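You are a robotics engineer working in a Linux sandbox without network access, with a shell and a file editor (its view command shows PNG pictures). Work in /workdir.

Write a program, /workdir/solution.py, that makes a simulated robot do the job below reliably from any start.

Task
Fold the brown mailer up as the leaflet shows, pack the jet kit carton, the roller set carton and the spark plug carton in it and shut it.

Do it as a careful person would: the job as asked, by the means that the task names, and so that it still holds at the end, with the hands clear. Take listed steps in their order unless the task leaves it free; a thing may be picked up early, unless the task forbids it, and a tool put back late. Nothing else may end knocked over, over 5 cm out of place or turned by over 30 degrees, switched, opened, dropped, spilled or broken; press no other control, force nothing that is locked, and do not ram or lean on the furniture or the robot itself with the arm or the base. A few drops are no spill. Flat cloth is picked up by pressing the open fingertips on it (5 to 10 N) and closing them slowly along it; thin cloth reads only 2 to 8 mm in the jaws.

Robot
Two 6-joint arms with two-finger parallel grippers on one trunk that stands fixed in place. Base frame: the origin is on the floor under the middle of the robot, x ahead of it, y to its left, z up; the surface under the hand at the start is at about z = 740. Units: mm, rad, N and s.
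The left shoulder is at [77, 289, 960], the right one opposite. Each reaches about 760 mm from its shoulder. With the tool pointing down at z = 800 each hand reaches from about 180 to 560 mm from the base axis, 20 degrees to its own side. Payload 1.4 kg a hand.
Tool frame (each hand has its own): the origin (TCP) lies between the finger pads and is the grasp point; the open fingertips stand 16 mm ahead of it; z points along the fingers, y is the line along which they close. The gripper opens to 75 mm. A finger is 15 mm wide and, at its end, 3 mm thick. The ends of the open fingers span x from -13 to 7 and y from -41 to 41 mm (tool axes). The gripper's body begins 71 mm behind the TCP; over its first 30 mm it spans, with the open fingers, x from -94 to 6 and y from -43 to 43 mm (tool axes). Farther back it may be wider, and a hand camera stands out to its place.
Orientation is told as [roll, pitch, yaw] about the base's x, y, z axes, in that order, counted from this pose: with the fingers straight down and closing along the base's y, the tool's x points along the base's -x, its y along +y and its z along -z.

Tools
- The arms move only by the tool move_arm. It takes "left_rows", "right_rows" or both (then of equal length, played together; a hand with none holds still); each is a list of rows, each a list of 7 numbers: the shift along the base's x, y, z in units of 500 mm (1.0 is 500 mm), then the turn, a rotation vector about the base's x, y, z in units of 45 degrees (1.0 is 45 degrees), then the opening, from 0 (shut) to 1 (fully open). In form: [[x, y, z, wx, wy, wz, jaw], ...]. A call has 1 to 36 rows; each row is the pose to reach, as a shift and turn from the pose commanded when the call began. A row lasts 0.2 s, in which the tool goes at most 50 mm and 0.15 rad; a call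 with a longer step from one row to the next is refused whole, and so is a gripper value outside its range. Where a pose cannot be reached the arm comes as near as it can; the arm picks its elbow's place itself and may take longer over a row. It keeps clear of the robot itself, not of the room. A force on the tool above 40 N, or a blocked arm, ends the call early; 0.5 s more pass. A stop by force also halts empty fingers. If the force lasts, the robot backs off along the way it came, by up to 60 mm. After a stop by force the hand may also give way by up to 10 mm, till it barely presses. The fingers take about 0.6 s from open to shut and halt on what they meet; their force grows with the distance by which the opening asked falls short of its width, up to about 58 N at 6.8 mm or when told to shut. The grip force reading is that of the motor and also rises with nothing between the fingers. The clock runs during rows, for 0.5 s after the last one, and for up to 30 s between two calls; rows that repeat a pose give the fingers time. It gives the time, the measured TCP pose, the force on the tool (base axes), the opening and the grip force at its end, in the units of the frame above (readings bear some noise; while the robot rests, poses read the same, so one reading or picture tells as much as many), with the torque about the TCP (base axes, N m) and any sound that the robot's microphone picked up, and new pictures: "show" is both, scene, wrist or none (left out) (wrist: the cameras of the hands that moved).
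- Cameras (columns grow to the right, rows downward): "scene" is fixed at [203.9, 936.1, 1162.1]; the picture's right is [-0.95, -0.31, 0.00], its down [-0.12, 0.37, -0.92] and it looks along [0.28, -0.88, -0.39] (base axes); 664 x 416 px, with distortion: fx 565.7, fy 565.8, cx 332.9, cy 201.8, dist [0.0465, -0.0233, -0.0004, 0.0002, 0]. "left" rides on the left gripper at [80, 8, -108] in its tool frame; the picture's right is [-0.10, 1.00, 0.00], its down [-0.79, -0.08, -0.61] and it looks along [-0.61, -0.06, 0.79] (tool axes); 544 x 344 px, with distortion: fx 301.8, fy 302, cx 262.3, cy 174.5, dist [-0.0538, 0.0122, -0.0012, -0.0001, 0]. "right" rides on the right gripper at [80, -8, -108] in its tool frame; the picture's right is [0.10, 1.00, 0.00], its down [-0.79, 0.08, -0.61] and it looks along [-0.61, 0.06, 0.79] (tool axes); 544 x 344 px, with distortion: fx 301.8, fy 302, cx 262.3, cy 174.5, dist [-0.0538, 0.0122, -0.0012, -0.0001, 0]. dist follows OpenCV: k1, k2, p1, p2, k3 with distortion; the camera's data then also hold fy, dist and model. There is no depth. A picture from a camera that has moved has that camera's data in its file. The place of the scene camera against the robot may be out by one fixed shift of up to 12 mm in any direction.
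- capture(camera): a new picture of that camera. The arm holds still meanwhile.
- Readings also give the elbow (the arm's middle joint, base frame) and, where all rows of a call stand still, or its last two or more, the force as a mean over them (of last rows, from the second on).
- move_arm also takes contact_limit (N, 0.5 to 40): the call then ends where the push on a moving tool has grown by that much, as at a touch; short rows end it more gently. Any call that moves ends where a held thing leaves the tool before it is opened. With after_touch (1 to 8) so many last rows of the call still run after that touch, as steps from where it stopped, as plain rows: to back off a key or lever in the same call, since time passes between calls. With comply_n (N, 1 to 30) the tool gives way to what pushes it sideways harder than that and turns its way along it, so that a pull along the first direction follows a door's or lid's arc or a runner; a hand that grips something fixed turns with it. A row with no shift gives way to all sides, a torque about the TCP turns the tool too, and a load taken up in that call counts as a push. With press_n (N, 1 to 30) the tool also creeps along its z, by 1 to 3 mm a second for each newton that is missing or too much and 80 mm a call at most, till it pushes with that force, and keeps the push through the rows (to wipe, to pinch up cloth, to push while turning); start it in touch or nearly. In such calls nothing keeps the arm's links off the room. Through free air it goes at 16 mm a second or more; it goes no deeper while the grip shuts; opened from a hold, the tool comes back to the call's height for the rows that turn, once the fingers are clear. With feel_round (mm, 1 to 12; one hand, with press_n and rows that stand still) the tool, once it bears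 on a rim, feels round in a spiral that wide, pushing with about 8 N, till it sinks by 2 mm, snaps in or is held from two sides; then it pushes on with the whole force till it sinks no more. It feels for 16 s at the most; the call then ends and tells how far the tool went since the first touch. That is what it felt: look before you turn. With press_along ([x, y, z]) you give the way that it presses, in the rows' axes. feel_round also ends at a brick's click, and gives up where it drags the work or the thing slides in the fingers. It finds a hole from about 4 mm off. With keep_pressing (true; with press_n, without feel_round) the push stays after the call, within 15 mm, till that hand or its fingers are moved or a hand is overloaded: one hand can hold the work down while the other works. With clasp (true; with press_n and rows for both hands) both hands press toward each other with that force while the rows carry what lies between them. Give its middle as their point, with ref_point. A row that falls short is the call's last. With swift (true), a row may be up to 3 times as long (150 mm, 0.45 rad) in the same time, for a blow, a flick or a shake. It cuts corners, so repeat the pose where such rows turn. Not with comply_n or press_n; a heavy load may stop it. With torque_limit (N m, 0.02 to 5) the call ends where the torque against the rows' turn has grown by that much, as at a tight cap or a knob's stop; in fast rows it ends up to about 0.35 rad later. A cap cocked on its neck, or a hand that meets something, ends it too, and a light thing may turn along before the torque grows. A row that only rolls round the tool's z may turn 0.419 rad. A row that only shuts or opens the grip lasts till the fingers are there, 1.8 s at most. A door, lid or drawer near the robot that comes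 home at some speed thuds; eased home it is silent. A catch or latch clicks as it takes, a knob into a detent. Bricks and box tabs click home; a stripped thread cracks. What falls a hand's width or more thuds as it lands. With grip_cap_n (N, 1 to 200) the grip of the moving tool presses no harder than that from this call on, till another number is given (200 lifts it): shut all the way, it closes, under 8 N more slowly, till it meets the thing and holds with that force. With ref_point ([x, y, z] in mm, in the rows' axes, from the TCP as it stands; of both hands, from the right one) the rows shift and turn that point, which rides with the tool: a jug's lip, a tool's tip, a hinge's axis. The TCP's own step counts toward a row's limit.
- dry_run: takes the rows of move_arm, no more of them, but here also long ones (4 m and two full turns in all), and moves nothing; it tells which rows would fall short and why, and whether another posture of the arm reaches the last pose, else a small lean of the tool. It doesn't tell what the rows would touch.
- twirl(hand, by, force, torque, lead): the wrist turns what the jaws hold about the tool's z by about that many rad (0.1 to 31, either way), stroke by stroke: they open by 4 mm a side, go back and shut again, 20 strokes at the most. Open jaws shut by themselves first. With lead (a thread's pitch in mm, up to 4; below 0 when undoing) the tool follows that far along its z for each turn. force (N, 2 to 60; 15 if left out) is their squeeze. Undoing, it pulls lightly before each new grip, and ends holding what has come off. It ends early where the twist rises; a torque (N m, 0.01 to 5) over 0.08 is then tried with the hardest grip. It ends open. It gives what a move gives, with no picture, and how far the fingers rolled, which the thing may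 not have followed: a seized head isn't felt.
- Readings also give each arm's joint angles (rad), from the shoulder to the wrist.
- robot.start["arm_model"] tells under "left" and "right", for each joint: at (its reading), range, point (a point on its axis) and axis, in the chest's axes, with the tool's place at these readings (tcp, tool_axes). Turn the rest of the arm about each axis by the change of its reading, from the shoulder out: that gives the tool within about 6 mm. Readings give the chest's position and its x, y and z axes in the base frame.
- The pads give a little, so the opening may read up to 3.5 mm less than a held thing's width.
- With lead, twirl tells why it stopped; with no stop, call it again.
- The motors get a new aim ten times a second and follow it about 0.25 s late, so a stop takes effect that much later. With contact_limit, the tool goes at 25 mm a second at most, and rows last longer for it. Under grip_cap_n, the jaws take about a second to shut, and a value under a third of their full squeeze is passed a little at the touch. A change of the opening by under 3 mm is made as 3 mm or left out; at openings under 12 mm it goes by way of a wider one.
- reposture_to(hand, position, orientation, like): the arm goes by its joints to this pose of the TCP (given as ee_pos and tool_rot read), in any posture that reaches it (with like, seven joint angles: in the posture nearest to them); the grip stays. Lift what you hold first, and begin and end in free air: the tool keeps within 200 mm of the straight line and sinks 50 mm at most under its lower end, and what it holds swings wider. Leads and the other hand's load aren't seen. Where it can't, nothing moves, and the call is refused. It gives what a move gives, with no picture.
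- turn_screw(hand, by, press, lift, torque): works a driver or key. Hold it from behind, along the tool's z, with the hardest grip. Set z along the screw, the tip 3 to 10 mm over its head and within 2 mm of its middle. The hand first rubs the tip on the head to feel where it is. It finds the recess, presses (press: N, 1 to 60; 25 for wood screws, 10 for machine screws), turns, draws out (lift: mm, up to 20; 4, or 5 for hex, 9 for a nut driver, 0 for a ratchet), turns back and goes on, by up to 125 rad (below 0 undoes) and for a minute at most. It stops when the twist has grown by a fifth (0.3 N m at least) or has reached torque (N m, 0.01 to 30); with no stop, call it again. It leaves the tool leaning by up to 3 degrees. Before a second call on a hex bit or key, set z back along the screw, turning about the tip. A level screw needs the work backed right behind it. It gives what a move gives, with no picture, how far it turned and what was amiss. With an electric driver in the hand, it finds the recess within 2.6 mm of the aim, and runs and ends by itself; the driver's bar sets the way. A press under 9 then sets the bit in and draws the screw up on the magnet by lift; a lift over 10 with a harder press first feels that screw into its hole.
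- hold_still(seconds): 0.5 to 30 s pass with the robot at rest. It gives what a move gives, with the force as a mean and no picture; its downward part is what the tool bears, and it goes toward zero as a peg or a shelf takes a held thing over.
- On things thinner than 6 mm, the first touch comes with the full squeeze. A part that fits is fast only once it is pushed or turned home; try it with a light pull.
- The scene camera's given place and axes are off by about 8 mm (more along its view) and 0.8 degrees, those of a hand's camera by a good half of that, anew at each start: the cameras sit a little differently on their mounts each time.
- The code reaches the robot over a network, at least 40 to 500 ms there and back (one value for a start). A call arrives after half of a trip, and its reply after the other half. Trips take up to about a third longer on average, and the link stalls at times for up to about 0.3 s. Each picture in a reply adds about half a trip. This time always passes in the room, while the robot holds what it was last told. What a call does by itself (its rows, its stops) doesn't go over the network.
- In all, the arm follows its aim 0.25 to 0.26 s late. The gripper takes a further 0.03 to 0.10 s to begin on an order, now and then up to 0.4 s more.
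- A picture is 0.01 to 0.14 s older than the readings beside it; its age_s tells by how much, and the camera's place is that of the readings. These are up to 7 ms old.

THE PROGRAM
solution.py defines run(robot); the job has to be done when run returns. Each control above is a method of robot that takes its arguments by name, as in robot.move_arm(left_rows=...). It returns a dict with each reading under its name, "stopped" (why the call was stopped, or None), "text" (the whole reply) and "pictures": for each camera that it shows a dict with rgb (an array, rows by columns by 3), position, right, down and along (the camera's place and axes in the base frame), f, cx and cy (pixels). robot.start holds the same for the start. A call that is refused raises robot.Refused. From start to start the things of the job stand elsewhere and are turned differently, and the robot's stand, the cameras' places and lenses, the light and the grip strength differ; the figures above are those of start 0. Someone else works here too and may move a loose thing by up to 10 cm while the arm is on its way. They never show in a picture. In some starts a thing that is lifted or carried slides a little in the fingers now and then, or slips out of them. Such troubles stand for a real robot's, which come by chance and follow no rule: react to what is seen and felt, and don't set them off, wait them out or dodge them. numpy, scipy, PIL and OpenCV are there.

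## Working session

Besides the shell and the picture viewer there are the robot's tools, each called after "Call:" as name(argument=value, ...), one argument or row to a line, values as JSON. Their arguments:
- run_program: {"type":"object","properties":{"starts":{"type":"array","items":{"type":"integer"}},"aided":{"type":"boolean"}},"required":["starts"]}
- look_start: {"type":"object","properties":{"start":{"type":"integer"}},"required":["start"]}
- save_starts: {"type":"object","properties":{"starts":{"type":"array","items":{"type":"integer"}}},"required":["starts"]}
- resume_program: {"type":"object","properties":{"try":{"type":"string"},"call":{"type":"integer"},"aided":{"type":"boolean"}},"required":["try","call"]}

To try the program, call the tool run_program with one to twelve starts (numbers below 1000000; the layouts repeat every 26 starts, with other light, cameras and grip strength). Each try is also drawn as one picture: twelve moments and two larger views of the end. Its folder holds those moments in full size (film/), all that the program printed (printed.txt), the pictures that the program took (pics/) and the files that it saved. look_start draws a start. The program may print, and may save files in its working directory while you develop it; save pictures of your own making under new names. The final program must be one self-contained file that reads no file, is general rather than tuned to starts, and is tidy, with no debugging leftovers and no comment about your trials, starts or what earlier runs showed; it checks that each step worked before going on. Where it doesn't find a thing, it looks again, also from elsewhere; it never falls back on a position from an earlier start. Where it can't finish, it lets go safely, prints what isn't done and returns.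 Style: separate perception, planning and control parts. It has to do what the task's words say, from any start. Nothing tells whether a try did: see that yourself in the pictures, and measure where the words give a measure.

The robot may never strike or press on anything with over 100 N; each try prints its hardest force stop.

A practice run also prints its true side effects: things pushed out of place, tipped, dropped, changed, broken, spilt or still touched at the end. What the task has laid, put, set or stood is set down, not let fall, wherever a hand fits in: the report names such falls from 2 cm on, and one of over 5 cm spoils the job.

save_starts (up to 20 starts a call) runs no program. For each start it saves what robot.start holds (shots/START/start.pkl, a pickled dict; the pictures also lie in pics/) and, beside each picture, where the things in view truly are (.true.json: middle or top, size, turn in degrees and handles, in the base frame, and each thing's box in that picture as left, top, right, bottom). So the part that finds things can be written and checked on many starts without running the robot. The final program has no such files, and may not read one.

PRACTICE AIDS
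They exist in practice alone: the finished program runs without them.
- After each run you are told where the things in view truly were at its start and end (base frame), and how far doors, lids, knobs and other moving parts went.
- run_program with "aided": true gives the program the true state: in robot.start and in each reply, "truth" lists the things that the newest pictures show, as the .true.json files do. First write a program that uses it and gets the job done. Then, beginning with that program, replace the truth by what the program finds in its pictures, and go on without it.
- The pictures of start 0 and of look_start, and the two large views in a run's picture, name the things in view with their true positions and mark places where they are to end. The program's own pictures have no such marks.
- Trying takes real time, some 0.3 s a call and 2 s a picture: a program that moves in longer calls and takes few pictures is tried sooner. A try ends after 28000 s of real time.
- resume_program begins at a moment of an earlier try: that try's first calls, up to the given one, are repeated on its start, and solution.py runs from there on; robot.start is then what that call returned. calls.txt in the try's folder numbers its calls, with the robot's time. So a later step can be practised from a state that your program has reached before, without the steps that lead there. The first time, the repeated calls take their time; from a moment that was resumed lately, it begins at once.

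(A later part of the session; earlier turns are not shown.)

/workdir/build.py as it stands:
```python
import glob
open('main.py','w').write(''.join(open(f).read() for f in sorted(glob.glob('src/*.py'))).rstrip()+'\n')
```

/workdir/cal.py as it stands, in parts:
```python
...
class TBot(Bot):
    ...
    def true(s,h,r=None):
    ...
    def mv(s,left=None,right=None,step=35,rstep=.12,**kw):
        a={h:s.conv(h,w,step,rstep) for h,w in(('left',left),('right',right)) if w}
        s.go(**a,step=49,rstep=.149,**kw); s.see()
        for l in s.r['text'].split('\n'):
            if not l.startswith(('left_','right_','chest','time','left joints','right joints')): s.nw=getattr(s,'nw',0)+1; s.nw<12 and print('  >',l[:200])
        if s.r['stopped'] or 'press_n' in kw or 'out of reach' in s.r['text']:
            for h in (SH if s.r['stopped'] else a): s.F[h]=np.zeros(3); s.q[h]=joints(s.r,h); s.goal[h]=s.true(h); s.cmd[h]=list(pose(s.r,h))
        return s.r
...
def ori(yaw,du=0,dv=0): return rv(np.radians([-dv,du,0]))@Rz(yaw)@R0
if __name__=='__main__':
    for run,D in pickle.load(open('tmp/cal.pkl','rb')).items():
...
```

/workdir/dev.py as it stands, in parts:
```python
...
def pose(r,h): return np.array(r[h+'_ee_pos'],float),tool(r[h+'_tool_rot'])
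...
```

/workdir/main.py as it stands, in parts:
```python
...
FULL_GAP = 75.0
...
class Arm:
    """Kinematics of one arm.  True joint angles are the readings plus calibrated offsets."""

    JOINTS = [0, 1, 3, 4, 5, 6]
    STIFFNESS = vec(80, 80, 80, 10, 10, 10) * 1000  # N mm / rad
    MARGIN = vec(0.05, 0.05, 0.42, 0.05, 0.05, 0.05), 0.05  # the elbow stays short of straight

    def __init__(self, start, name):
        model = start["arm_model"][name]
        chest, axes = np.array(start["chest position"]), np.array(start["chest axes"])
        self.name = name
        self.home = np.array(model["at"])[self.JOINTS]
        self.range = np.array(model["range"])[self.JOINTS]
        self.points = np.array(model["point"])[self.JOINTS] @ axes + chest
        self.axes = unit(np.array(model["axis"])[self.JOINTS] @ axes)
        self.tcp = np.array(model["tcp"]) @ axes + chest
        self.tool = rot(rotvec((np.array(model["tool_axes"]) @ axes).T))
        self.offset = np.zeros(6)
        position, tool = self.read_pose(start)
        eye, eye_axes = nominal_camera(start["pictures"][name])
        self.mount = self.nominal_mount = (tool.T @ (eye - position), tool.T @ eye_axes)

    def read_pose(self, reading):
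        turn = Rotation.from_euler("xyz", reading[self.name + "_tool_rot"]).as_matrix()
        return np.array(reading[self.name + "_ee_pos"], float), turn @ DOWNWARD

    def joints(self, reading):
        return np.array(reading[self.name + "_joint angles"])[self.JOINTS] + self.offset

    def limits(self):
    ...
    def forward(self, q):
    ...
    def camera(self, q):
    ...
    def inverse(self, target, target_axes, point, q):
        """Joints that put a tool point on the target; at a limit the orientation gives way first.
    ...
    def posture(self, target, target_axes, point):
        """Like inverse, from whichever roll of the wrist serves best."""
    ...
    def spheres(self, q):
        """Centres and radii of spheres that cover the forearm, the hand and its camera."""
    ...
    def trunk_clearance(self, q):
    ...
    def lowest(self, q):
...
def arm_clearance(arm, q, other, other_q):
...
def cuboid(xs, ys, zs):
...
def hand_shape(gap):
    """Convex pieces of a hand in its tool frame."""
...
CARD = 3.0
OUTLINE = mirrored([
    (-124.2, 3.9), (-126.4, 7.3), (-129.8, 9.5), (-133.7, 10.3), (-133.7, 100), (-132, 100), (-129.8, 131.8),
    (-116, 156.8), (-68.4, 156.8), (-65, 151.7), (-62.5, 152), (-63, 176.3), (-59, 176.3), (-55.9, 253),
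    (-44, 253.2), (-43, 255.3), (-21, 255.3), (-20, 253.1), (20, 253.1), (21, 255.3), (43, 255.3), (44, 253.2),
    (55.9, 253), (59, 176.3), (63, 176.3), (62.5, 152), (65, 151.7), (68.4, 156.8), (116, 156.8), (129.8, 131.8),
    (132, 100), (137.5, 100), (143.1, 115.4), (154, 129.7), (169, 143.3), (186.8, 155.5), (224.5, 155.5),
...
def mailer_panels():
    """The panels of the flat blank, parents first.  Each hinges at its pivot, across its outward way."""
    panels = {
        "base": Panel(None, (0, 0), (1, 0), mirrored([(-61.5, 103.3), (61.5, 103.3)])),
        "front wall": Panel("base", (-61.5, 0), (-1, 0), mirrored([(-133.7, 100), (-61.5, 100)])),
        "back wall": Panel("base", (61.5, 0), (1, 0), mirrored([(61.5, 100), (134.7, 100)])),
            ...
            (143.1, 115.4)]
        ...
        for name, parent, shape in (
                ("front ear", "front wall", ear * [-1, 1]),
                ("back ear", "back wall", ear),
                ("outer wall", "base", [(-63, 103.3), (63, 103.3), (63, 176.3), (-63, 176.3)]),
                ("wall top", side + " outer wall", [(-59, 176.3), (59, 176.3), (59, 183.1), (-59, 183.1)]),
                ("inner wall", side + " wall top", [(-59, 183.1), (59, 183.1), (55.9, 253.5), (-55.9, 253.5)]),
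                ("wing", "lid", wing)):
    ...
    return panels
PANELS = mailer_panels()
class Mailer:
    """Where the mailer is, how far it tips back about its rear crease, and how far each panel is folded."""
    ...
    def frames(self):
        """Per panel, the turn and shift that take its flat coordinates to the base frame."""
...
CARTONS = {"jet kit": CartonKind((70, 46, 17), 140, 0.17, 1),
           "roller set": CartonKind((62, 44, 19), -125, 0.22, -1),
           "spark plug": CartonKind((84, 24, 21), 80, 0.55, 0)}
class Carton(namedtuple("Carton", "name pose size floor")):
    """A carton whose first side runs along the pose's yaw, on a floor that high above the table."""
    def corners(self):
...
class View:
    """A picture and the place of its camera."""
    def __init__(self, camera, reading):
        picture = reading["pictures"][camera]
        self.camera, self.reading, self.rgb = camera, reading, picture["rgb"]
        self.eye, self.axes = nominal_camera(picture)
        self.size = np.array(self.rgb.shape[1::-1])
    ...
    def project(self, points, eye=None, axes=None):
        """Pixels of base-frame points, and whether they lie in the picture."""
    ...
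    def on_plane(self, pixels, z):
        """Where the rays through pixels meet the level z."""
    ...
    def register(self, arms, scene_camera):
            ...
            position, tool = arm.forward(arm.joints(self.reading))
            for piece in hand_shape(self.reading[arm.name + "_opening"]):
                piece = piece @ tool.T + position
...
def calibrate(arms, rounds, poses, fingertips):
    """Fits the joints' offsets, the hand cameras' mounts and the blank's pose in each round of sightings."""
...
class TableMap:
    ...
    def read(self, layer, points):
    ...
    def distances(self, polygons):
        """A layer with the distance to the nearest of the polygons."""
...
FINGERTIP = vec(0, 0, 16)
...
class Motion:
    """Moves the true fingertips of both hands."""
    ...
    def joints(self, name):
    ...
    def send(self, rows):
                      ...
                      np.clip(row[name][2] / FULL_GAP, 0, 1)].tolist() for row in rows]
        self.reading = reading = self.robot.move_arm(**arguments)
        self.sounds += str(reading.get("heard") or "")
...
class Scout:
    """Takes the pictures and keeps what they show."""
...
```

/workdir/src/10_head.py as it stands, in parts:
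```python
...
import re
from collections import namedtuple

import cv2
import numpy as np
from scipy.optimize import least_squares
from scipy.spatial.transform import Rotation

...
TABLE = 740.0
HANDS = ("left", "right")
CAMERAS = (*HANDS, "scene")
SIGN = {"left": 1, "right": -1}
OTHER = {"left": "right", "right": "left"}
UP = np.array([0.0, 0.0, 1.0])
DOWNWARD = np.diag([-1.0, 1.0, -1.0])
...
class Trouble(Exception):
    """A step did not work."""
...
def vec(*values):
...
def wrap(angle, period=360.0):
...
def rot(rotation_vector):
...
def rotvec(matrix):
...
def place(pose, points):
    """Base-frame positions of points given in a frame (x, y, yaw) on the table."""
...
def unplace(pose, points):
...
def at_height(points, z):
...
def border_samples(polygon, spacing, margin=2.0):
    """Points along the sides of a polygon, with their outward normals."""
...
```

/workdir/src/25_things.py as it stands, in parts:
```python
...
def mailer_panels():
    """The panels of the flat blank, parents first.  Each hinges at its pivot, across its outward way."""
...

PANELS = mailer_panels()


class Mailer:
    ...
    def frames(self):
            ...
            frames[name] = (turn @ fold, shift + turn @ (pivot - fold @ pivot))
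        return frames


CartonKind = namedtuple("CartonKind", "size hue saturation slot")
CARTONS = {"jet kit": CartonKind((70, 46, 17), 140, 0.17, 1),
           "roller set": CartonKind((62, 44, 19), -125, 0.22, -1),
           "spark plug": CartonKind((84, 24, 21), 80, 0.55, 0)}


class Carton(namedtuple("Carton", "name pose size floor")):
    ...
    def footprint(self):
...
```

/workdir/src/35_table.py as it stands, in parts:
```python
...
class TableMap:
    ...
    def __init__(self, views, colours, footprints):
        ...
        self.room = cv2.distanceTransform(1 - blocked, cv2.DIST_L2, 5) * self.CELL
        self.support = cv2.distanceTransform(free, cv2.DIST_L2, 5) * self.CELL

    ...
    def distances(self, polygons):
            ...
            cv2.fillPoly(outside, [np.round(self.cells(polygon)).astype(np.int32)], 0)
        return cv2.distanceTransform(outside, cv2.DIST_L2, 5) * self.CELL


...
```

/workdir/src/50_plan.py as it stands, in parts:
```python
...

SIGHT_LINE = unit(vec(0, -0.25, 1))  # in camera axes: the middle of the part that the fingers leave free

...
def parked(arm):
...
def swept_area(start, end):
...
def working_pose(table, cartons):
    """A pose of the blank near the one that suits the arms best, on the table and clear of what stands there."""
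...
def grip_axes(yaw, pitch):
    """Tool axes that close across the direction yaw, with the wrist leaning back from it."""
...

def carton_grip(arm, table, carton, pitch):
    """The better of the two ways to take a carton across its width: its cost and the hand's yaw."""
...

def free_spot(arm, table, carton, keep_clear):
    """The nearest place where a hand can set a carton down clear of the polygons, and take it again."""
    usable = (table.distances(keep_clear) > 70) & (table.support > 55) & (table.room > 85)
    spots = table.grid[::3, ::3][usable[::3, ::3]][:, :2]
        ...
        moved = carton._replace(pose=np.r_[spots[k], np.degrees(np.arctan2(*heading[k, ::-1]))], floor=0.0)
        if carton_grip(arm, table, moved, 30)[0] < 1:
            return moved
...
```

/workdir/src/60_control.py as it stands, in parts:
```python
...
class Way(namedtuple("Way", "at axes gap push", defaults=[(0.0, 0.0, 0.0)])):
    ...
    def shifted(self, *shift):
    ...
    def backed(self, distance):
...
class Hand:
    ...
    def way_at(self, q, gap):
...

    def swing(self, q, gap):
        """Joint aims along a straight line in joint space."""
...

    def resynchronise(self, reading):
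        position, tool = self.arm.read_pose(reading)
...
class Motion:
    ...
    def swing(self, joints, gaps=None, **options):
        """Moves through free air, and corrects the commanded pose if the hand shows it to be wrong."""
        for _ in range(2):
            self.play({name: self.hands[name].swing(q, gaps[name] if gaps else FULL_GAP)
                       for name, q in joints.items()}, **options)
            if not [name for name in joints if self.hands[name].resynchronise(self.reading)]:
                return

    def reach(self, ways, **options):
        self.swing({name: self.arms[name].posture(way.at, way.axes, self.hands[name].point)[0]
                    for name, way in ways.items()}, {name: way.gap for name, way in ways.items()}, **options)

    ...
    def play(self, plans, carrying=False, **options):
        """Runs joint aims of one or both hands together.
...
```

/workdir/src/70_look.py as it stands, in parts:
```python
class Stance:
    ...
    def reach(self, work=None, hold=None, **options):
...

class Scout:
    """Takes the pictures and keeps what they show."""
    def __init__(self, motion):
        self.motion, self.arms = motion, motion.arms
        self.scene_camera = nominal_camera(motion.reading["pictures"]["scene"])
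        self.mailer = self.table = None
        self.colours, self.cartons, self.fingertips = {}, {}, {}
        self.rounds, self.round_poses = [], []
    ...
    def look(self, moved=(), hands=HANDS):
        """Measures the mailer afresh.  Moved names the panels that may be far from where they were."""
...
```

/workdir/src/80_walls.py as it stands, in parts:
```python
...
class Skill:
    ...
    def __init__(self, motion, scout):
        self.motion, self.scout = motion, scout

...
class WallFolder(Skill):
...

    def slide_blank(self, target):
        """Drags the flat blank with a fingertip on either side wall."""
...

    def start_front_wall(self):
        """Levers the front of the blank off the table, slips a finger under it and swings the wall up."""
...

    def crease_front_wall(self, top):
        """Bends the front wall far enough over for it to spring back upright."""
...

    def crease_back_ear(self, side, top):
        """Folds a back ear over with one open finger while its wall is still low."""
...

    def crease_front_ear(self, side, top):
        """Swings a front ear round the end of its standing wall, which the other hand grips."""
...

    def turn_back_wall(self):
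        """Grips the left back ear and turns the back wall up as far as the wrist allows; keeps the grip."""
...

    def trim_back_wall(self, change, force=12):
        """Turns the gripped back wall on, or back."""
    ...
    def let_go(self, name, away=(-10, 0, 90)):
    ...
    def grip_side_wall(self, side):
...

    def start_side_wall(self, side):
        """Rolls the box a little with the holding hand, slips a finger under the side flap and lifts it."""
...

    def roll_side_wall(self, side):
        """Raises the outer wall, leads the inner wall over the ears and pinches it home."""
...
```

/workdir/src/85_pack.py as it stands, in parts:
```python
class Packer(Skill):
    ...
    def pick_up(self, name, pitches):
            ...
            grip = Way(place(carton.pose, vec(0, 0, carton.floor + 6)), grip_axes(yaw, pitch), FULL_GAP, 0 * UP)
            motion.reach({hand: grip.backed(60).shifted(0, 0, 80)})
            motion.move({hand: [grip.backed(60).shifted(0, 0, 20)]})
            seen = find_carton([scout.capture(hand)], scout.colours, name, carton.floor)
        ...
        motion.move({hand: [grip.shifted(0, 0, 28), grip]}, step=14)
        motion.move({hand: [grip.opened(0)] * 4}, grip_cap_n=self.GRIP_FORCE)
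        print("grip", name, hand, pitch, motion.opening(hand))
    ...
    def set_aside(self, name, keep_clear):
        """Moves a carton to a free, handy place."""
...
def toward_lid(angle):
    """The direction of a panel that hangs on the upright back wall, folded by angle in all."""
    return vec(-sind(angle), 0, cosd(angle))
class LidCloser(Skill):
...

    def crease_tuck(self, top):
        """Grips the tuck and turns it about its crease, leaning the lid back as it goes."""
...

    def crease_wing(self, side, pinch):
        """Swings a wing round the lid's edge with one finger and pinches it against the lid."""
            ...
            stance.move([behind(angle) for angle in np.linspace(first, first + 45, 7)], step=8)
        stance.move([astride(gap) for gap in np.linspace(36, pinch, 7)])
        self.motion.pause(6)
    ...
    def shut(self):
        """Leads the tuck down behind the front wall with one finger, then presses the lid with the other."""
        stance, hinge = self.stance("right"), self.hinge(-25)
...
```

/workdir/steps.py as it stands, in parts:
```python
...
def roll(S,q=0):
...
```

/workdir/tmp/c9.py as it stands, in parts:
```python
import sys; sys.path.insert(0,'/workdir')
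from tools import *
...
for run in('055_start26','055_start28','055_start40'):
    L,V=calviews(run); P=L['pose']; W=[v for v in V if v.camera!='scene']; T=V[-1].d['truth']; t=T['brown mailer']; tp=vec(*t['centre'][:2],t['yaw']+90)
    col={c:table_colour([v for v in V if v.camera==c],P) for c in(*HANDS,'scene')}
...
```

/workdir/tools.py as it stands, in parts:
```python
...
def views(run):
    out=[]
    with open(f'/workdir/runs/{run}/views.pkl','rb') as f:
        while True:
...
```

```bash
cd /workdir && cat > src/90_job.py <<'EOF'
# ======================================================================================================
# The job
# ======================================================================================================

class Job:
    """Runs the skills in their order, looks at what each one did, and repeats it where it fell short."""

    SET_PER_DEGREE = 0.6  # the share of a bend that a crease keeps

    def __init__(self, robot):
        self.motion = Motion(robot)
        self.scout = Scout(self.motion)
        self.walls, self.packer, self.lid = (skill(self.motion, self.scout)
                                             for skill in (WallFolder, Packer, LidCloser))

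    @property
    def angle(self):
        return self.scout.mailer.angle

    def steps(self):
        return [("find the mailer and the cartons", self.scout.survey),
                ("bring the blank within reach", self.position_blank),
                ("fold up the front wall", self.fold_front_wall),
                *[(f"fold in the {side} back ear", partial(self.fold_back_ear, side)) for side in HANDS],
                *[(f"fold in the {side} front ear", partial(self.fold_front_ear, side)) for side in HANDS],
                ("fold up the back wall", self.walls.raise_back_wall),
                *[(f"roll the {side} side wall", partial(self.fold_side_wall, side)) for side in HANDS[::-1]],
                *[(f"pack the {name} carton", partial(self.pack, name)) for name in CARTONS],
                ("fold the tuck", self.fold_tuck),
                *[(f"fold the {side} wing", partial(self.fold_wing, side)) for side in HANDS],
                ("shut the lid", self.shut_lid)]

    def position_blank(self):
        scout = self.scout
        target = working_pose(scout.table, scout.cartons.values())
        area = swept_area(scout.mailer.pose, target)
        room = scout.table.distances(area)
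        for name in CARTONS:
            if scout.table.read(room, scout.cartons[name].footprint()).min() < 12:
                self.packer.set_aside(name, area)
        for _ in range(6):
            if (np.abs(target - scout.mailer.pose) < vec(10, 25, 4)).all():
                break
            self.walls.slide_blank(target)
            scout.mailer.pose = target
            scout.look(("pose",))
        scout.calibrate(8)

    def crease(self, panel, bend, tops, rests, moved=()):
        """Bends a panel over, farther each time, until it comes to rest in the wanted range."""
        top, most = tops
        for _ in range(4):
            before = self.angle[panel]
            bend(top)
            self.angle[panel] = np.mean(rests)
            self.scout.look((panel, *moved))
            rest = self.angle[panel]
            if rest >= rests[0]:
                return
            if rest > min(before + 25, 50):
                top = min(most, top + (np.mean(rests) - rest) / self.SET_PER_DEGREE)
        if rest < rests[0] - 12:
            raise Trouble(f"the {panel} does not stay folded")

    def fold_front_wall(self):
        for _ in range(4):
            self.walls.start_front_wall()
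            self.scout.look(("tilt", "back wall", "front wall"))
            if self.angle["front wall"] > 25:
                break
        else:
            raise Trouble("no finger gets under the front wall")
        self.crease("front wall", self.walls.crease_front_wall, (148, 160), (80, 92),
                    ("left front ear", "right front ear"))

    def fold_back_ear(self, side):
        self.crease(f"{side} back ear", partial(self.walls.crease_back_ear, side), (160, 172), (80, 98))

    def fold_front_ear(self, side):
        self.crease(f"{side} front ear", partial(self.walls.crease_front_ear, side), (150, 165), (78, 96),
                    ("front wall",))

    def fold_side_wall(self, side):
        panels = [f"{side} {part}" for part in ("outer wall", "wall top", "inner wall")]
        if side == "left":
            self.walls.grip_side_wall("right")
        for _ in range(3):
            self.walls.start_side_wall(side)
            self.scout.look(panels[:1], hands=(side,))
            if self.angle[panels[0]] > 14:
                break
        else:
            raise Trouble(f"no finger gets under the {side} side wall")
        self.walls.roll_side_wall(side)
        self.angle.update(dict.fromkeys(panels, 90.0))
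        self.scout.look(panels, hands=(side,))
        if sum(self.angle[panel] for panel in panels) < 255:
            raise Trouble(f"the {side} side wall does not lock")
        self.walls.let_go(OTHER[side])
        self.scout.look(("back wall",))

    def pack(self, name):
        self.packer.pack(name)
        self.scout.look()

    def fold_tuck(self):
        self.crease("tuck", self.lid.crease_tuck, (116, 130), (48, 70), ("lid",))

    def fold_wing(self, side):
        self.crease(f"{side} wing", partial(self.lid.crease_wing, side), (163, 174), (88, 102), ("lid",))

    def shut_lid(self):
        self.lid.shut()
        self.angle.update(lid=90.0, tuck=90.0)
        self.scout.look(("lid", "tuck"))
        if self.angle["lid"] + self.angle["back wall"] < 174:
            raise Trouble("the lid does not stay shut")


def run(robot):
    job = Job(robot)
    steps = job.steps()
    while steps:
        try:
            steps[0][1]()
        except (Trouble, robot.Refused) as trouble:
            print(f"Stopped: {trouble}.  Not done: {'; '.join(name for name, _ in steps)}.")
            return
        steps.pop(0)
EOF
python3 - <<'EOF'
import re
def sub(f,a,b,n=1):
    s=open(f).read(); assert a in s,(f,a); open(f,'w').write(s.replace(a,b) if n==0 else s.replace(a,b,n))
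sub('src/10_head.py','from collections import namedtuple\n','from collections import namedtuple\nfrom functools import partial\n')
sub('src/30_view.py','''        self.camera, self.reading, self.rgb = camera, reading, picture["rgb"]
''','''        self.camera, self.reading, self.rgb = camera, {**reading, "pictures": None}, picture["rgb"]
''')
sub('src/85_pack.py','def crease_wing(self, side, pinch):','def crease_wing(self, side, top):')
sub('src/85_pack.py','np.linspace(36, pinch, 7)','np.linspace(36, 4.6 + 0.6 * (180 - top), 7)')
EOF
cat > ed.py <<'EOF'
def sub(f,a,b,n=1):
    import glob
    f=glob.glob(f'/workdir/src/{f}*')[0] if f[:2].isdigit() else f
    s=open(f).read(); assert a in s,(f,a); assert n==0 or s.count(a)==1,('ambiguous',f,a); open(f,'w').write(s.replace(a,b))
def cut(f,a,b,new):
    """replace from the start of a up to (not including) b"""
    import glob
    f=glob.glob(f'/workdir/src/{f}*')[0] if f[:2].isdigit() else f
    s=open(f).read(); i=s.index(a); j=s.index(b,i+1) if b else len(s); open(f,'w').write(s[:i]+new+s[j:])
EOF
cat > harness.py <<'EOF'
"""dev wrapper: logging of calls, views and truth; aided measuring; resuming"""
import sys,pickle,time,traceback,resource,os,glob,copy
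os.environ['OPENBLAS_NUM_THREADS']='1'
import numpy as np, main as M
np.set_printoptions(precision=1,suppress=True,linewidth=200)
SHORT={n:''.join(w[0] for w in n.split()) for n in M.PANELS}
def say(*a):
    with open('detail.txt','a') as f: print(*a,file=f)
M.print=say
class Spy:
    def __init__(s,robot):
        s.robot=robot; s.start=robot.start; s.Refused=robot.Refused; s.calls=0; s.truth={}; s.last=robot.start; s.note(robot.start)
    def note(s,r):
        for t in r.get('truth') or []: s.truth[t['name'].replace('brown mailer ','').replace('lid wing','wing').replace(' flap','')]=dict(t,call=s.calls)
    def __getattr__(s,n):
        if n.startswith('__'): raise AttributeError(n)
        def f(**k):
            r=getattr(s.robot,n)(**k); s.calls+=1; s.note(r); s.last=r
            for l in r['text'].split('\n'):
                if n=='move_arm' and l and not l.startswith(('left_','right_','chest','time','left joints','right joints')): say(' >',s.calls,where(),l.replace('approached as far as the arm can','')[:150])
            return r
        return f
def where():
    st=[f for f in traceback.extract_stack() if f.filename.endswith('main.py') and f.name not in('play','send','move','swing','reach','sweep','press','unpress')]
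    return f'{st[-1].name}:{st[-1].lineno}' if st else ''
LOG=dict(moves=[]); OPT=dict(aided=False)
def patch(cls,name):
    def deco(f):
        old=getattr(cls,name,None); setattr(cls,name,lambda *a,**k:f(old,*a,**k))
    return deco
def slim(r): return {k:v for k,v in r.items() if k not in('pictures','text','truth','arm_model')}
M.View.__getstate__=lambda s:{k:v for k,v in s.__dict__.items() if not(isinstance(v,np.ndarray) and v.size>1000)}
M.Motion.__getstate__=lambda s:{k:v for k,v in s.__dict__.items() if k not in('robot','reading')}
@patch(M.Motion,'play')
def _(old,s,plans,**k):
    try: old(s,plans,**k)
    finally: LOG['moves'].append(dict(call=s.robot.calls,at=where(),r=slim(s.reading),A={n:t['now'] for n,t in s.robot.truth.items() if 'now' in t and t['call']==s.robot.calls},things={n:t for n,t in s.robot.truth.items() if 'tilt' in t and t['call']==s.robot.calls},goal={h:tuple(s.hands[h].goal) for h in M.HANDS},true={h:tuple(s.where(h)) for h in M.HANDS}))
@patch(M.Scout,'capture')
def _(old,s,cam):
    v=old(s,cam); spy=s.motion.robot; pic=dict(spy.last['pictures'][cam]); pic['rgb']=M.cv2.imencode('.png',pic['rgb'])[1]; v.call=spy.calls
    with open('views.pkl','ab') as f: pickle.dump(dict(call=spy.calls,cam=cam,pic=pic,eye=v.eye,axes=v.axes,r=slim(v.reading),truth=dict(spy.truth),tag=OPT.get('step')),f)
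    return v
def true_mailer(T):
    m=M.Mailer([*T['brown mailer']['centre'][:2],M.wrap(T['brown mailer']['yaw']+90)]); m.tilt=float(T['brown mailer']['tilt']); c=T['brown mailer']['call']
    for n in M.PANELS:
        if n in T: m.angle[n]=T[n]['now']
    N=[n for n in M.PANELS if n in T and T[n]['call']>=c-3]
    def res(x):
        m.pose,m.tilt=x[:3],x[3]; F=m.frames()
        return np.concatenate([F[n][0]@M.vec(*pivot(n),1.5)+F[n][1]-T[n]['pivot'] for n in N]+[(x-x0)*[1,1,1,1]])
    x0=np.r_[m.pose,m.tilt]; res(M.least_squares(res,x0,loss='soft_l1').x); return m
def pivot(n):
    u,v=M.PANELS[n].pivot
    return {'front ear':-98.5,'back ear':98.5,'wing':192}.get(n.split(' ',1)[-1],u),v
def mapped(T,anchor):
    m=true_mailer(T); t,c=anchor; m.pose=np.r_[M.place(c,M.unplace(t,np.r_[m.pose[:2],740]))[:2],m.pose[2]+c[2]-t[2]]; return m
@patch(M.Scout,'calibrate')
def _(old,s,*a):
    r=old(s,*a); T=s.motion.robot.truth
    if T: s.anchor=(true_mailer(T).pose,s.mailer.pose.copy())
    say('cal',s.mailer.pose,s.anchor[0] if T else '','miss %.2f'%s.miss,[len(x) for x in s.rounds],{h:len(f) for h,f in s.fingertips.items()}); return r
def brief(m): return '(%.0f %.0f %.1f t%.0f) '%(*m.pose,m.tilt)+' '.join('%s%.0f'%(SHORT[n],a) for n,a in m.angle.items() if abs(a)>1.5)
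@patch(M.Scout,'measure')
def _(old,s,views,moved,*a,**k):
    T=s.motion.robot.truth; prior=copy.deepcopy(s.mailer); true=mapped(T,s.anchor) if T else None; r=None
    try:
        if OPT['aided']: s.mailer=copy.deepcopy(true)
        else: r=old(s,views,moved,*a,**k)
    finally:
        LOG.setdefault('looks',[]).append(dict(calls=[v.call for v in views],prior=prior,moved=moved,true=true,got=copy.deepcopy(s.mailer),step=OPT.get('step')))
        say(' look',s.motion.robot.calls,brief(s.mailer))
        if true and not OPT['aided']: say('   err',s.mailer.pose-true.pose,'t%.0f'%(s.mailer.tilt-true.tilt),*['%s%+.0f'%(SHORT[n],s.mailer.angle[n]-a) for n,a in true.angle.items() if abs(s.mailer.angle[n]-a)>3])
    return r
def drive(robot,aided=False,upto=99,resume=None,after=None):
    spy=Spy(robot); OPT['aided']=aided; first=0; job=None; i=0; name=''
    try:
        if resume:
            for f in glob.glob(f'/workdir/runs/{resume}*/states.pkl'):
                for st in pickle.load(open(f,'rb')):
                    if abs(st['time']-robot.start['time'])<1.5 and np.abs(np.array(st['pos'])-robot.start['left_ee_pos']).max()<1: found=st
            job=pickle.loads(found['job']); first=found['next']; spy.calls=found['call']; spy.truth={**found['truth'],**spy.truth}; job.motion.robot=spy; job.motion.reading=robot.start
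        else: job=M.Job(spy)
        states=[]; OPT['job']=job
        for i,(name,step) in list(enumerate(job.steps()))[first:upto]:
            OPT['step']=name; say('#',i,name,'call',spy.calls,'t',spy.last.get('time')); step()
            LOG.update(arms=job.scout.arms,scene=job.scout.scene_camera,colours=job.scout.colours)
            states.append(dict(time=job.motion.reading['time'],pos=job.motion.reading['left_ee_pos'],call=spy.calls,next=i+1,truth=dict(spy.truth),job=pickle.dumps(job))); pickle.dump(states,open('states.pkl','wb'))
        if after: after(job)
        print('ALL DONE')
    except M.Trouble as e: print('TROUBLE',i,name,e); say(traceback.format_exc())
    except Exception: print('ERROR',i,name,traceback.format_exc()[-300:]); say(traceback.format_exc())
    if job: LOG.update(arms=job.scout.arms,scene=job.scout.scene_camera,colours=job.scout.colours)
    pickle.dump(LOG,open('log.pkl','wb'))
    print('t',spy.last.get('time'),'calls',spy.calls,'cpu',round(time.process_time()),'MB',resource.getrusage(0).ru_maxrss//1024)
EOF
cat > solution.py <<'EOF'
import sys; sys.path.insert(0,'/workdir')
from harness import *
def run(robot): drive(robot,aided=True)
EOF
cat > mock.py <<'EOF'
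"""kinematics-only stand-in that draws a flat blank and the cartons, fakes the folds and checks clearances: python3 mock.py START [UPTO]"""
import sys,pickle,os,json,copy
sys.path.insert(0,'/workdir')
import harness as H
from main import *
import main as M
from scipy.spatial import ConvexHull,cKDTree
_S={}
def handpts(gap,h):
    k=(round(gap/5)*5,h)
    if k not in _S:
        cy=8*SIGN[h]; out=[]; rg=np.random.default_rng(0)
        for P in hand_shape(k[0])+[cuboid((-78,-10),(-34,34),(-101,-215)),cuboid((-10,85),(cy-6,cy+6),(-117,-128)),cuboid((72,102),(cy-14,cy+14),(-105,-136))]:
            out+=list(P)
            for t in ConvexHull(P).simplices:
                a,b,c=P[t]; out+=list(rg.dirichlet([.5]*3,int(np.linalg.norm(np.cross(b-a,c-a))/120))@P[t])
        _S[k]=np.array(out)
    return _S[k]
EQ={n:ConvexHull(p.shape).equations for n,p in PANELS.items()}
class Mock:
    class Refused(Exception): pass
    def __init__(s,n):
        s.start=pickle.load(open(f'shots/{n}/start.pkl','rb')); s.r=dict(s.start); s.A={h:Arm(s.start,h) for h in HANDS}; s.c={h:a.read_pose(s.start) for h,a in s.A.items()}; s.n=0
        for a in s.A.values(): a.MARGIN=(0,0)
        T={t['name']:t for c in('scene','left','right') for t in json.load(open(f'shots/{n}/pics/000_{c}.true.json'))['things']}
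        m=T['brown mailer']; s.m=Mailer(vec(*m['centre'][:2],wrap(m['yaw']+90)))
        s.C={k:Carton(k,vec(*T[k+' carton']['centre'][:2],T[k+' carton']['yaw']),v.size,0.) for k,v in CARTONS.items()}; s.held={}; s.warn={}
        s.start['truth']=s.truth(); s.start['pictures']={c:s.capture(c)['pictures'][c] for c in CAMERAS}
    def truth(s):
        F=s.m.frames()
        return [dict(name='brown mailer',centre=[*s.m.pose[:2],741],yaw=s.m.pose[2]-90,tilt=s.m.tilt)]+[dict(name=n,now=a,pivot=F[n][0]@vec(*H.pivot(n),1.5)+F[n][1]) for n,a in s.m.angle.items() if n!='base']
    def note(s,what,d):
        k=(H.where(),what); s.warn[k]=min(s.warn.get(k,99),round(d))
    def check(s,q,gap,moving):
        free=any(f.name=='swing' for f in H.traceback.extract_stack()); X={}
        for h,a in s.A.items():
            p,R=a.forward(q[h]); L=handpts(gap[h],h); X[h]=L@R.T+p
            if h not in moving: continue
            if a.trunk_clearance(q[h])<28: s.note(h[0]+' trunk',a.trunk_clearance(q[h]))
            Y=X[h] if free else X[h][L[:,2]<-25]
            if Y[:,2].min()<TABLE+(15 if free else 2): s.note(h[0]+' table',Y[:,2].min()-TABLE)
            if free:
                for n,(Q,t) in s.m.frames().items():
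                    x=(Y-t)@Q; d=np.hypot(np.maximum((x[:,:2]@EQ[n][:,:2].T+EQ[n][:,2]).max(1),0),x[:,2]-1.5).min()-1.5
                    if d<12: s.note(h[0]+' '+n,d)
        if arm_clearance(s.A['left'],q['left'],s.A['right'],q['right'])<10:
            d=cKDTree(X['left']).query(X['right'])[0].min()
            if d<(25 if free else 8): s.note('hands',d)
    def move_arm(s,left_rows=None,right_rows=None,**kw):
        r=dict(s.r); r['text']=''; r['stopped']=None; s.n+=1; R_={h:w for h,w in(('left',left_rows),('right',right_rows)) if w}
        assert len({len(w) for w in R_.values()})==1; N=len(left_rows or right_rows); assert 1<=N<=36
        q={h:s.A[h].joints(r) for h in HANDS}; gap={h:r[h+'_opening'] for h in HANDS}; c0=dict(s.c)
        for i in range(N):
            for h,rows in R_.items():
                w=rows[i]; p=c0[h][0]+500*np.array(w[:3]); R=rot(np.array(w[3:6])*np.pi/4)@c0[h][1]
                assert np.linalg.norm(p-s.c[h][0])<=50 and np.linalg.norm(rotvec(R@s.c[h][1].T))<=.15 and 0<=w[6]<=1
                q[h],e=s.A[h].inverse(p,R,np.zeros(3),q[h]); s.c[h]=(p,R); gap[h]=75*w[6]
                if e>3: s.note(h[0]+' ROBOT-IK',-e)
            if i%2 or i==N-1: s.check(q,gap,R_)
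        for h in R_:
            p,R=s.c[h]; r[h+'_ee_pos']=p; r[h+'_tool_rot']=Rotation.from_matrix(R@DOWNWARD).as_euler('xyz'); r[h+'_joint angles']=np.insert(q[h],2,0); tip=p+16*R[:,2]
            for k,c in s.C.items():
                if h not in s.held and gap[h]<1 and 'grip_cap_n' in kw and np.linalg.norm(tip-place(c.pose,6*UP))<15: s.held[h]=k
            if h in s.held:
                c=s.C[s.held[h]]; s.C[c.name]=c._replace(pose=vec(*tip[:2],np.degrees(np.arctan2(R[1,1],R[0,1]))-90))
                if gap[h]>c.size[1]: del s.held[h]
                else: gap[h]=c.size[1]-1
            r[h+'_opening']=max(gap[h],2)
        r['time']+=.8+.2*N; r['truth']=s.truth(); s.r=r; return r
    def capture(s,camera):
        p=dict(s.start['pictures'][camera]); v=View(camera,dict(s.r,pictures={camera:p}))
        if camera!='scene': v.eye,v.axes=s.A[camera].camera(s.A[camera].joints(s.r))
        im=np.full_like(p['rgb'],40)
        def fill(P,col,hull=False):
            P=np.vstack([np.linspace(a,b,8) for a,b in zip(P,np.roll(P,-1,0))]); P=P[(P-v.eye)@v.axes[:,2]>10]
            if len(P)>2: x=(np.clip(v.project(P)[0],-3000,3000)*16).astype('i4'); cv2.fillPoly(im,[cv2.convexHull(x) if hull else x],col,cv2.LINE_AA,4)
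        px=np.mgrid[0:im.shape[1]:4,0:im.shape[0]:4].T; G=v.on_plane(px,TABLE).reshape(px.shape[:2]+(3,))
        im[cv2.resize(((G[...,:2]@s.edge[:2]>s.edge[2])&(np.abs(G[...,:2]).max(-1)<900)).astype('u1'),im.shape[1::-1])>0]=110
        fill(place(s.m.pose,at_height(OUTLINE,3)),(170,140,100))
        for c,col in zip(s.C.values(),[(70,125,80),(50,85,170),(200,170,30)]): fill(c.corners(),col,True)
        p['rgb']=im; return dict(s.r,pictures={camera:p},truth=s.truth(),text='')
    def hold_still(s,seconds): s.r['time']+=seconds; return s.r
    edge=vec(1,0,190)
def fake(cls,name,f):
    @H.patch(cls,name)
    def _(old,self,*a,**k):
        r=old(self,*a,**k); x=f(*a)
        if x: m.m.angle.update(x); A=m.m.angle; m.m.tilt=A['back wall']*(A['back wall']<35)
        return r
@H.patch(Hand,'follow')
def _(old,s,ways,step):
    rows=[]
    for w in ways:
        rows+=old(s,[w],step)
        if s.miss>2: m.note(s.arm.name[0]+' ik',-s.miss)
    return rows
fake(WallFolder,'slide_blank',lambda t,*a:setattr(m.m,'pose',np.array(t)))
fake(WallFolder,'start_front_wall',lambda:{'front wall':50,'back wall':13})
fake(WallFolder,'crease_front_wall',lambda t:{'front wall':87})
fake(WallFolder,'crease_back_ear',lambda s,t:{s+' back ear':90})
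fake(WallFolder,'crease_front_ear',lambda s,t:{s+' front ear':85})
fake(WallFolder,'turn_back_wall',lambda:{'back wall':min(88,m.m.angle['back wall']+61)})
fake(WallFolder,'trim_back_wall',lambda c:{'back wall':30 if c<-20 else 88})
fake(WallFolder,'start_side_wall',lambda s:{s+' outer wall':25})
fake(WallFolder,'roll_side_wall',lambda s:{s+' outer wall':90,s+' wall top':90,s+' inner wall':90})
fake(LidCloser,'crease_tuck',lambda t:{'tuck':59})
fake(LidCloser,'crease_wing',lambda s,t:{s+' wing':95})
fake(LidCloser,'shut',lambda:{'tuck':89,'lid':91})
if __name__=='__main__':
    n=int(sys.argv[1]); Mock.edge={5:vec(.87,-.5,270),10:vec(.76,-.65,310),23:vec(.85,.52,150)}.get(n,Mock.edge)
    m=Mock(n); os.makedirs(f'tmp/m{n}',exist_ok=True); os.chdir(f'tmp/m{n}'); os.system('rm -f *')
    H.drive(m,aided=True,upto=int(sys.argv[2]) if len(sys.argv)>2 else 99); os.system('rm -f *.pkl')
    by={}
    for (w,what),d in m.warn.items(): by.setdefault(w,[]).append(f'{what} {d}')
    for w,x in by.items(): print(' ',w,'; '.join(x))
EOF
python3 build.py && time python3 mock.py 6; cat tmp/m6/detail.txt | cut -c1-170 | tail -40
```

```text
ALL DONE
t 858.400000000001 calls 442 cpu 14 MB 194
 look 288 (377 49 -0.0 t0) fw87 bw88 lfe85 lbe90 low25 rfe85 rbe90 row90 rwt90 riw90
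pinch 2 
 look 299 (377 49 -0.0 t0) fw87 bw88 lfe85 lbe90 low90 lwt90 liw90 rfe85 rbe90 row90 rwt90 riw90
 look 304 (377 49 -0.0 t0) fw87 bw88 lfe85 lbe90 low90 lwt90 liw90 rfe85 rbe90 row90 rwt90 riw90
# 10 pack the jet kit carton call 304 t 590.1999999999997
grip jet kit left 30 45
 look 320 (377 49 -0.0 t0) fw87 bw88 lfe85 lbe90 low90 lwt90 liw90 rfe85 rbe90 row90 rwt90 riw90
# 11 pack the roller set carton call 320 t 615.5999999999999
grip roller set right 30 43
 look 336 (377 49 -0.0 t0) fw87 bw88 lfe85 lbe90 low90 lwt90 liw90 rfe85 rbe90 row90 rwt90 riw90
# 12 pack the spark plug carton call 336 t 642.4
grip spark plug right 30 23
 look 351 (377 49 -0.0 t0) fw87 bw88 lfe85 lbe90 low90 lwt90 liw90 rfe85 rbe90 row90 rwt90 riw90
# 13 fold the tuck call 351 t 666.8000000000002
 look 367 (377 49 -0.0 t0) fw87 bw88 t59 lfe85 lbe90 low90 lwt90 liw90 rfe85 rbe90 row90 rwt90 riw90
# 14 fold the left wing call 367 t 706.4000000000002
 look 385 (377 49 -0.0 t0) fw87 bw88 t59 lfe85 lbe90 low90 lwt90 liw90 lw95 rfe85 rbe90 row90 rwt90 riw90
# 15 fold the right wing call 385 t 753.4000000000003
 look 403 (377 49 -0.0 t0) fw87 bw88 t59 lfe85 lbe90 low90 lwt90 liw90 lw95 rfe85 rbe90 row90 rwt90 riw90 rw95
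# 16 shut the lid call 403 t 800.4000000000004
 look 442 (377 49 -0.0 t0) fw87 bw88 l91 t89 lfe85 lbe90 low90 lwt90 liw90 lw95 rfe85 rbe90 row90 rwt90 riw90 rw95
  start_front_wall:1229 l table -43
  lever:1219 l table -46
  lever:1226 l table -43
  start_front_wall:1237 l table -25
  start_front_wall:1238 l table -31
  start_front_wall:1241 l table -16
  views_from:1058 hands 24
  crease_front_wall:1258 l table -31
  crease_front_wall:1259 r trunk 27
  crease_front_wall:1266 l table -16
  crease_back_ear:1288 r table -20; l table -5
  crease_back_ear:1296 r table -6
  turn_back_wall:1339 l table -12
  trim_back_wall:1348 l table -4
  start_side_wall:1408 l table -2
  start_side_wall:1410 l table -6
  let_go:1353 l table 0
  pack:1535 hands 7
  pack:1525 r right wing 2/workdir/main.py:566: RuntimeWarning: overflow encountered in multiply
  self.room = cv2.distanceTransform(1 - blocked, cv2.DIST_L2, 5) * self.CELL

real	0m13.712s
user	0m13.267s
sys	0m0.329s
```

```bash
cd /workdir && python3 - <<'EOF'
from ed import *
sub('35','self.room = cv2.distanceTransform(1 - blocked, cv2.DIST_L2, 5) * self.CELL','self.room = self.inset(1 - blocked)')
sub('35','self.support = cv2.distanceTransform(free, cv2.DIST_L2, 5) * self.CELL','self.support = self.inset(free)')
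sub('35','''        return cv2.distanceTransform(outside, cv2.DIST_L2, 5) * self.CELL
''','''        return self.inset(outside)

    def inset(self, mask):
        return np.minimum(cv2.distanceTransform(mask, cv2.DIST_L2, 5), len(mask)) * self.CELL
''')
sub('25','''        return frames


''','''        return frames

    def rims(self):
        """Points all round each panel."""
        return np.vstack([at_height(RIMS[name], CARD / 2) @ turn.T + shift
                          for name, (turn, shift) in self.frames().items()])


''')
sub('25','''PANELS = mailer_panels()
''','''PANELS = mailer_panels()
RIMS = {name: border_samples(panel.shape, 20.0)[0] for name, panel in PANELS.items()}
''')
sub('50','''SIGHT_LINE = unit''','''class World:
    """What is known to be where, and ways through it."""

    def __init__(self):
        self.mailer = self.table = None
        self.cartons = {}

    def obstacles(self):
        return self.mailer.rims() if self.mailer else np.zeros((1, 3))

    def clearances(self, arm, q, obstacles):
        """How far an arm is from the trunk's guard, the table, the obstacles and what stands on the table."""
        centres, radii = arm.spheres(q)
        room = self.table.read(self.table.room, centres) - radii if self.table else [99]
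        return vec(arm.trunk_clearance(q) - 25, arm.lowest(q) - 15,
                   (cdist(centres, obstacles).min(1) - radii).min(), min(room))

    def route(self, arms, start, end):
        """Joints of both arms to pass on the way from start to end, so as to keep clear of everything."""
        obstacles = self.obstacles()

        def clearances(both):
            own = [self.clearances(arm, q, obstacles) for arm, q in zip(arms, both)]
            return np.r_[own[0], own[1], arm_clearance(arms[0], both[0], arms[1], both[1])]

        needed = np.minimum(np.minimum(clearances(start), clearances(end)) - 4, 12)
        low, high = np.swapaxes([arm.limits() for arm in arms], 0, 1)
        moving = np.abs(end - start).max(1, keepdims=True) > 0
        random, best = np.random.default_rng(0), (-np.inf, None)
        for spread in np.linspace(0, 0.6, 80):
            via = (start + end) / 2
            via = np.where(moving, np.clip(via + spread * random.normal(size=via.shape), low, high), via)
            margin = np.inf
            for both in np.r_[np.linspace(via, start, 7)[:-1], np.linspace(via, end, 7)[1:-1]]:
                if margin > best[0]:
                    margin = min(margin, (clearances(both) - needed).min())
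            if margin > best[0]:
                best = (margin, via)
            if margin >= 0:
                break
        return best[1]


SIGHT_LINE = unit''')
sub('10','from scipy.spatial.transform','from scipy.spatial.distance import cdist\nfrom scipy.spatial.transform')
cut('50','def carton_grip(','def free_spot(','''def carton_grip(arm, world, carton, pitch):
    """The better of the two ways to take a carton across its width: its cost and the hand's yaw."""
    options = []
    for yaw in (carton.pose[2], carton.pose[2] + 180):
        q, miss = arm.posture(place(carton.pose, vec(0, 0, 6)), grip_axes(yaw, pitch), FINGERTIP)
        tight = np.maximum(10 - world.clearances(arm, q, world.obstacles()), 0)
        options.append((miss + abs(q[5]) / 4 + tight @ vec(0.2, 0, 0.1, 0.1), yaw))
    return min(options)


''')
sub('50','def free_spot(arm, table, carton, keep_clear):','def free_spot(arm, world, carton, keep_clear):')
sub('50','''    usable = (table.distances''','''    table = world.table
    usable = (table.distances''')
sub('50','carton_grip(arm, table, moved, 30)','carton_grip(arm, world, moved, 30)')
cut('60','    def swing(self, q, gap):','    def resynchronise','''    def swing(self, path, gap):
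        """Joint aims along a path of true joint angles."""
        self.aim, self.goal = path[-1] - self.arm.offset, self.way_at(path[-1], gap)
        return [(q - self.arm.offset, gap) for q in path]

''')
sub('60','''    def __init__(self, robot):
        self.robot = robot
''','''    def __init__(self, robot, world):
        self.robot, self.world = robot, world
''')
cut('60','''        for _ in range(2):
            self.play({name: self.hands[name].swing''','''            if not [name for name in joints''','''        for _ in range(2):
            start = np.array([hand.aim + hand.arm.offset for hand in self.hands.values()])
            end = np.array([joints.get(name, q) for name, q in zip(HANDS, start)])
            stops = [start, self.world.route(list(self.arms.values()), start, end), end]
            path = np.concatenate([np.linspace(a, b, 2 + int(np.abs(b - a).max() / 0.09))[1:]
                                   for a, b in zip(stops, stops[1:])])
            self.play({name: self.hands[name].swing(path[:, HANDS.index(name)], gaps[name] if gaps else FULL_GAP)
                       for name in joints}, **options)
''')
import re,glob
f='src/70_look.py'; s=open(f).read(); i=s.index('class Scout')
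b=s[i:].replace('        self.mailer = self.table = None\n','').replace('self.colours, self.cartons, self.fingertips = {}, {}, {}','self.colours, self.fingertips = {}, {}').replace('self.motion, self.arms = motion, motion.arms','self.motion, self.arms, self.world = motion, motion.arms, motion.world')
b=re.sub(r'self\.(mailer|table|cartons)\b',r'self.world.\1',b); open(f,'w').write(s[:i]+b)
for f in ('src/80_walls.py','src/85_pack.py','src/90_job.py'):
    s=open(f).read(); s=re.sub(r'(self\.)?scout\.(mailer|table|cartons)\b',r'self.world.\2',s); open(f,'w').write(s)
sub('80','self.motion, self.scout = motion, scout','self.motion, self.scout, self.world = motion, scout, motion.world')
sub('85','carton_grip(arm, self.world.table, carton, pitch)','carton_grip(arm, self.world, carton, pitch)')
sub('85','free_spot(motion.arms[hand], self.world.table,','free_spot(motion.arms[hand], self.world,')
sub('85','''            motion.reach({hand: grip.backed(60).shifted(0, 0, 80)})
''','''            motion.swing({OTHER[hand]: parked(motion.arms[OTHER[hand]])})
            motion.reach({hand: grip.backed(60).shifted(0, 0, 80)})
''')
sub('90','self.motion = Motion(robot)','self.world = World()\n        self.motion = Motion(robot, self.world)')
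s=open('harness.py').read().replace('s.mailer','s.world.mailer'); open('harness.py','w').write(s)
sub('mock.py',"if Y[:,2].min()<TABLE+(15 if free else 2)","if free and Y[:,2].min()<TABLE+15")
EOF
python3 build.py && for n in 6 0 1 2 3 4 7 8 9 11 12 13 14 15 16 17 18 19 20 21 22 24 25; do echo $n; done | xargs -P2 -I{} sh -c 'python3 mock.py {} > tmp/mock{}.txt 2>&1'; for n in 6 0 1 2 3 4 7 8 9 11 12 13 14 15 16 17 18 19 20 21 22 24 25; do echo "== $n $(grep '^cal' tmp/m$n/detail.txt | tail -1 | cut -c1-26) $(grep -c '^grip' tmp/m$n/detail.txt)" $(cat tmp/mock$n.txt | grep -v '^t ' | cut -c1-200); done | cut -c1-420
```

```text
== 6 cal [377.1  49.4  -0. ] [3 3 ALL DONE
== 0 cal [376.9  20.    0. ] [3 3 ALL DONE
== 1 cal [377.   64.8   0. ] [3 4 ALL DONE
== 2 cal [377.2  20.2  -2. ] [3 5 ALL DONE
== 3 cal [377.   19.7  -0. ] [3 4 ALL DONE
== 4 cal [377.  64.  -0.] [378. 4 ALL DONE
== 7 cal [376.9   5.1  -0. ] [3 3 ALL DONE
== 8 cal [376.8  20.    0. ] [3 4 ALL DONE
== 9   Traceback (most recent call last): File "/workdir/mock.py", line 111, in <module> m=Mock(n); os.makedirs(f'tmp/m{n}',exist_ok=True); os.chdir(f'tmp/m{n}'); os.system('rm -f *') File "/workdir/mock.py", line 27, in __init__ s.C={k:Carton(k,vec(*T[k+' carton']['centre'][:2],T[k+' carton']['yaw']),v.size,0.) for k,v in CARTONS.items()}; s.held={}; s.warn={} ~^^^^^^^^^^^^^ KeyError: 'spark plug carton'
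== 11   Traceback (most recent call last): File "/workdir/mock.py", line 111, in <module> m=Mock(n); os.makedirs(f'tmp/m{n}',exist_ok=True); os.chdir(f'tmp/m{n}'); os.system('rm -f *') File "/workdir/mock.py", line 27, in __init__ s.C={k:Carton(k,vec(*T[k+' carton']['centre'][:2],T[k+' carton']['yaw']),v.size,0.) for k,v in CARTONS.items()}; s.held={}; s.warn={} ~^^^^^^^^^^^^^ KeyError: 'spark plug carton'
== 12 cal [376.9  20.2   0. ] [3 3 ALL DONE
== 13 cal [376.9  19.7   2. ] [3 4 ALL DONE
== 14 cal [376.7  34.9   2. ] [3 3 ALL DONE
== 15 cal [376.9 -24.7   0. ] [3 3 ALL DONE
== 16 cal [377.   34.9  -0. ] [3 4 ALL DONE
== 17 cal [376.8  19.9   0. ] [3 4 ALL DONE
== 18 cal [377.   35.2   0. ] [3 4 ALL DONE
== 19 cal [376.8  49.7   0. ] [3 3 ALL DONE
== 20 cal [377.   19.9  -0. ] [3 4 ALL DONE
== 21 cal [377.   19.6  -0. ] [3 3 ALL DONE
== 22 cal [376.9  19.9  -0. ] [3 4 ALL DONE
== 24   Traceback (most recent call last): File "/workdir/mock.py", line 111, in <module> m=Mock(n); os.makedirs(f'tmp/m{n}',exist_ok=True); os.chdir(f'tmp/m{n}'); os.system('rm -f *') File "/workdir/mock.py", line 27, in __init__ s.C={k:Carton(k,vec(*T[k+' carton']['centre'][:2],T[k+' carton']['yaw']),v.size,0.) for k,v in CARTONS.items()}; s.held={}; s.warn={} ~^^^^^^^^^^^^^ KeyError: 'spark plug carton'
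== 25 cal [377.   -9.5  -0. ] [3 3 ALL DONEgrep: tmp/m9/detail.txt: No such file or directory
grep: tmp/m9/detail.txt: No such file or directory
grep: tmp/m11/detail.txt: No such file or directory
grep: tmp/m11/detail.txt: No such file or directory
grep: tmp/m24/detail.txt: No such file or directory
grep: tmp/m24/detail.txt: No such file or directory
```

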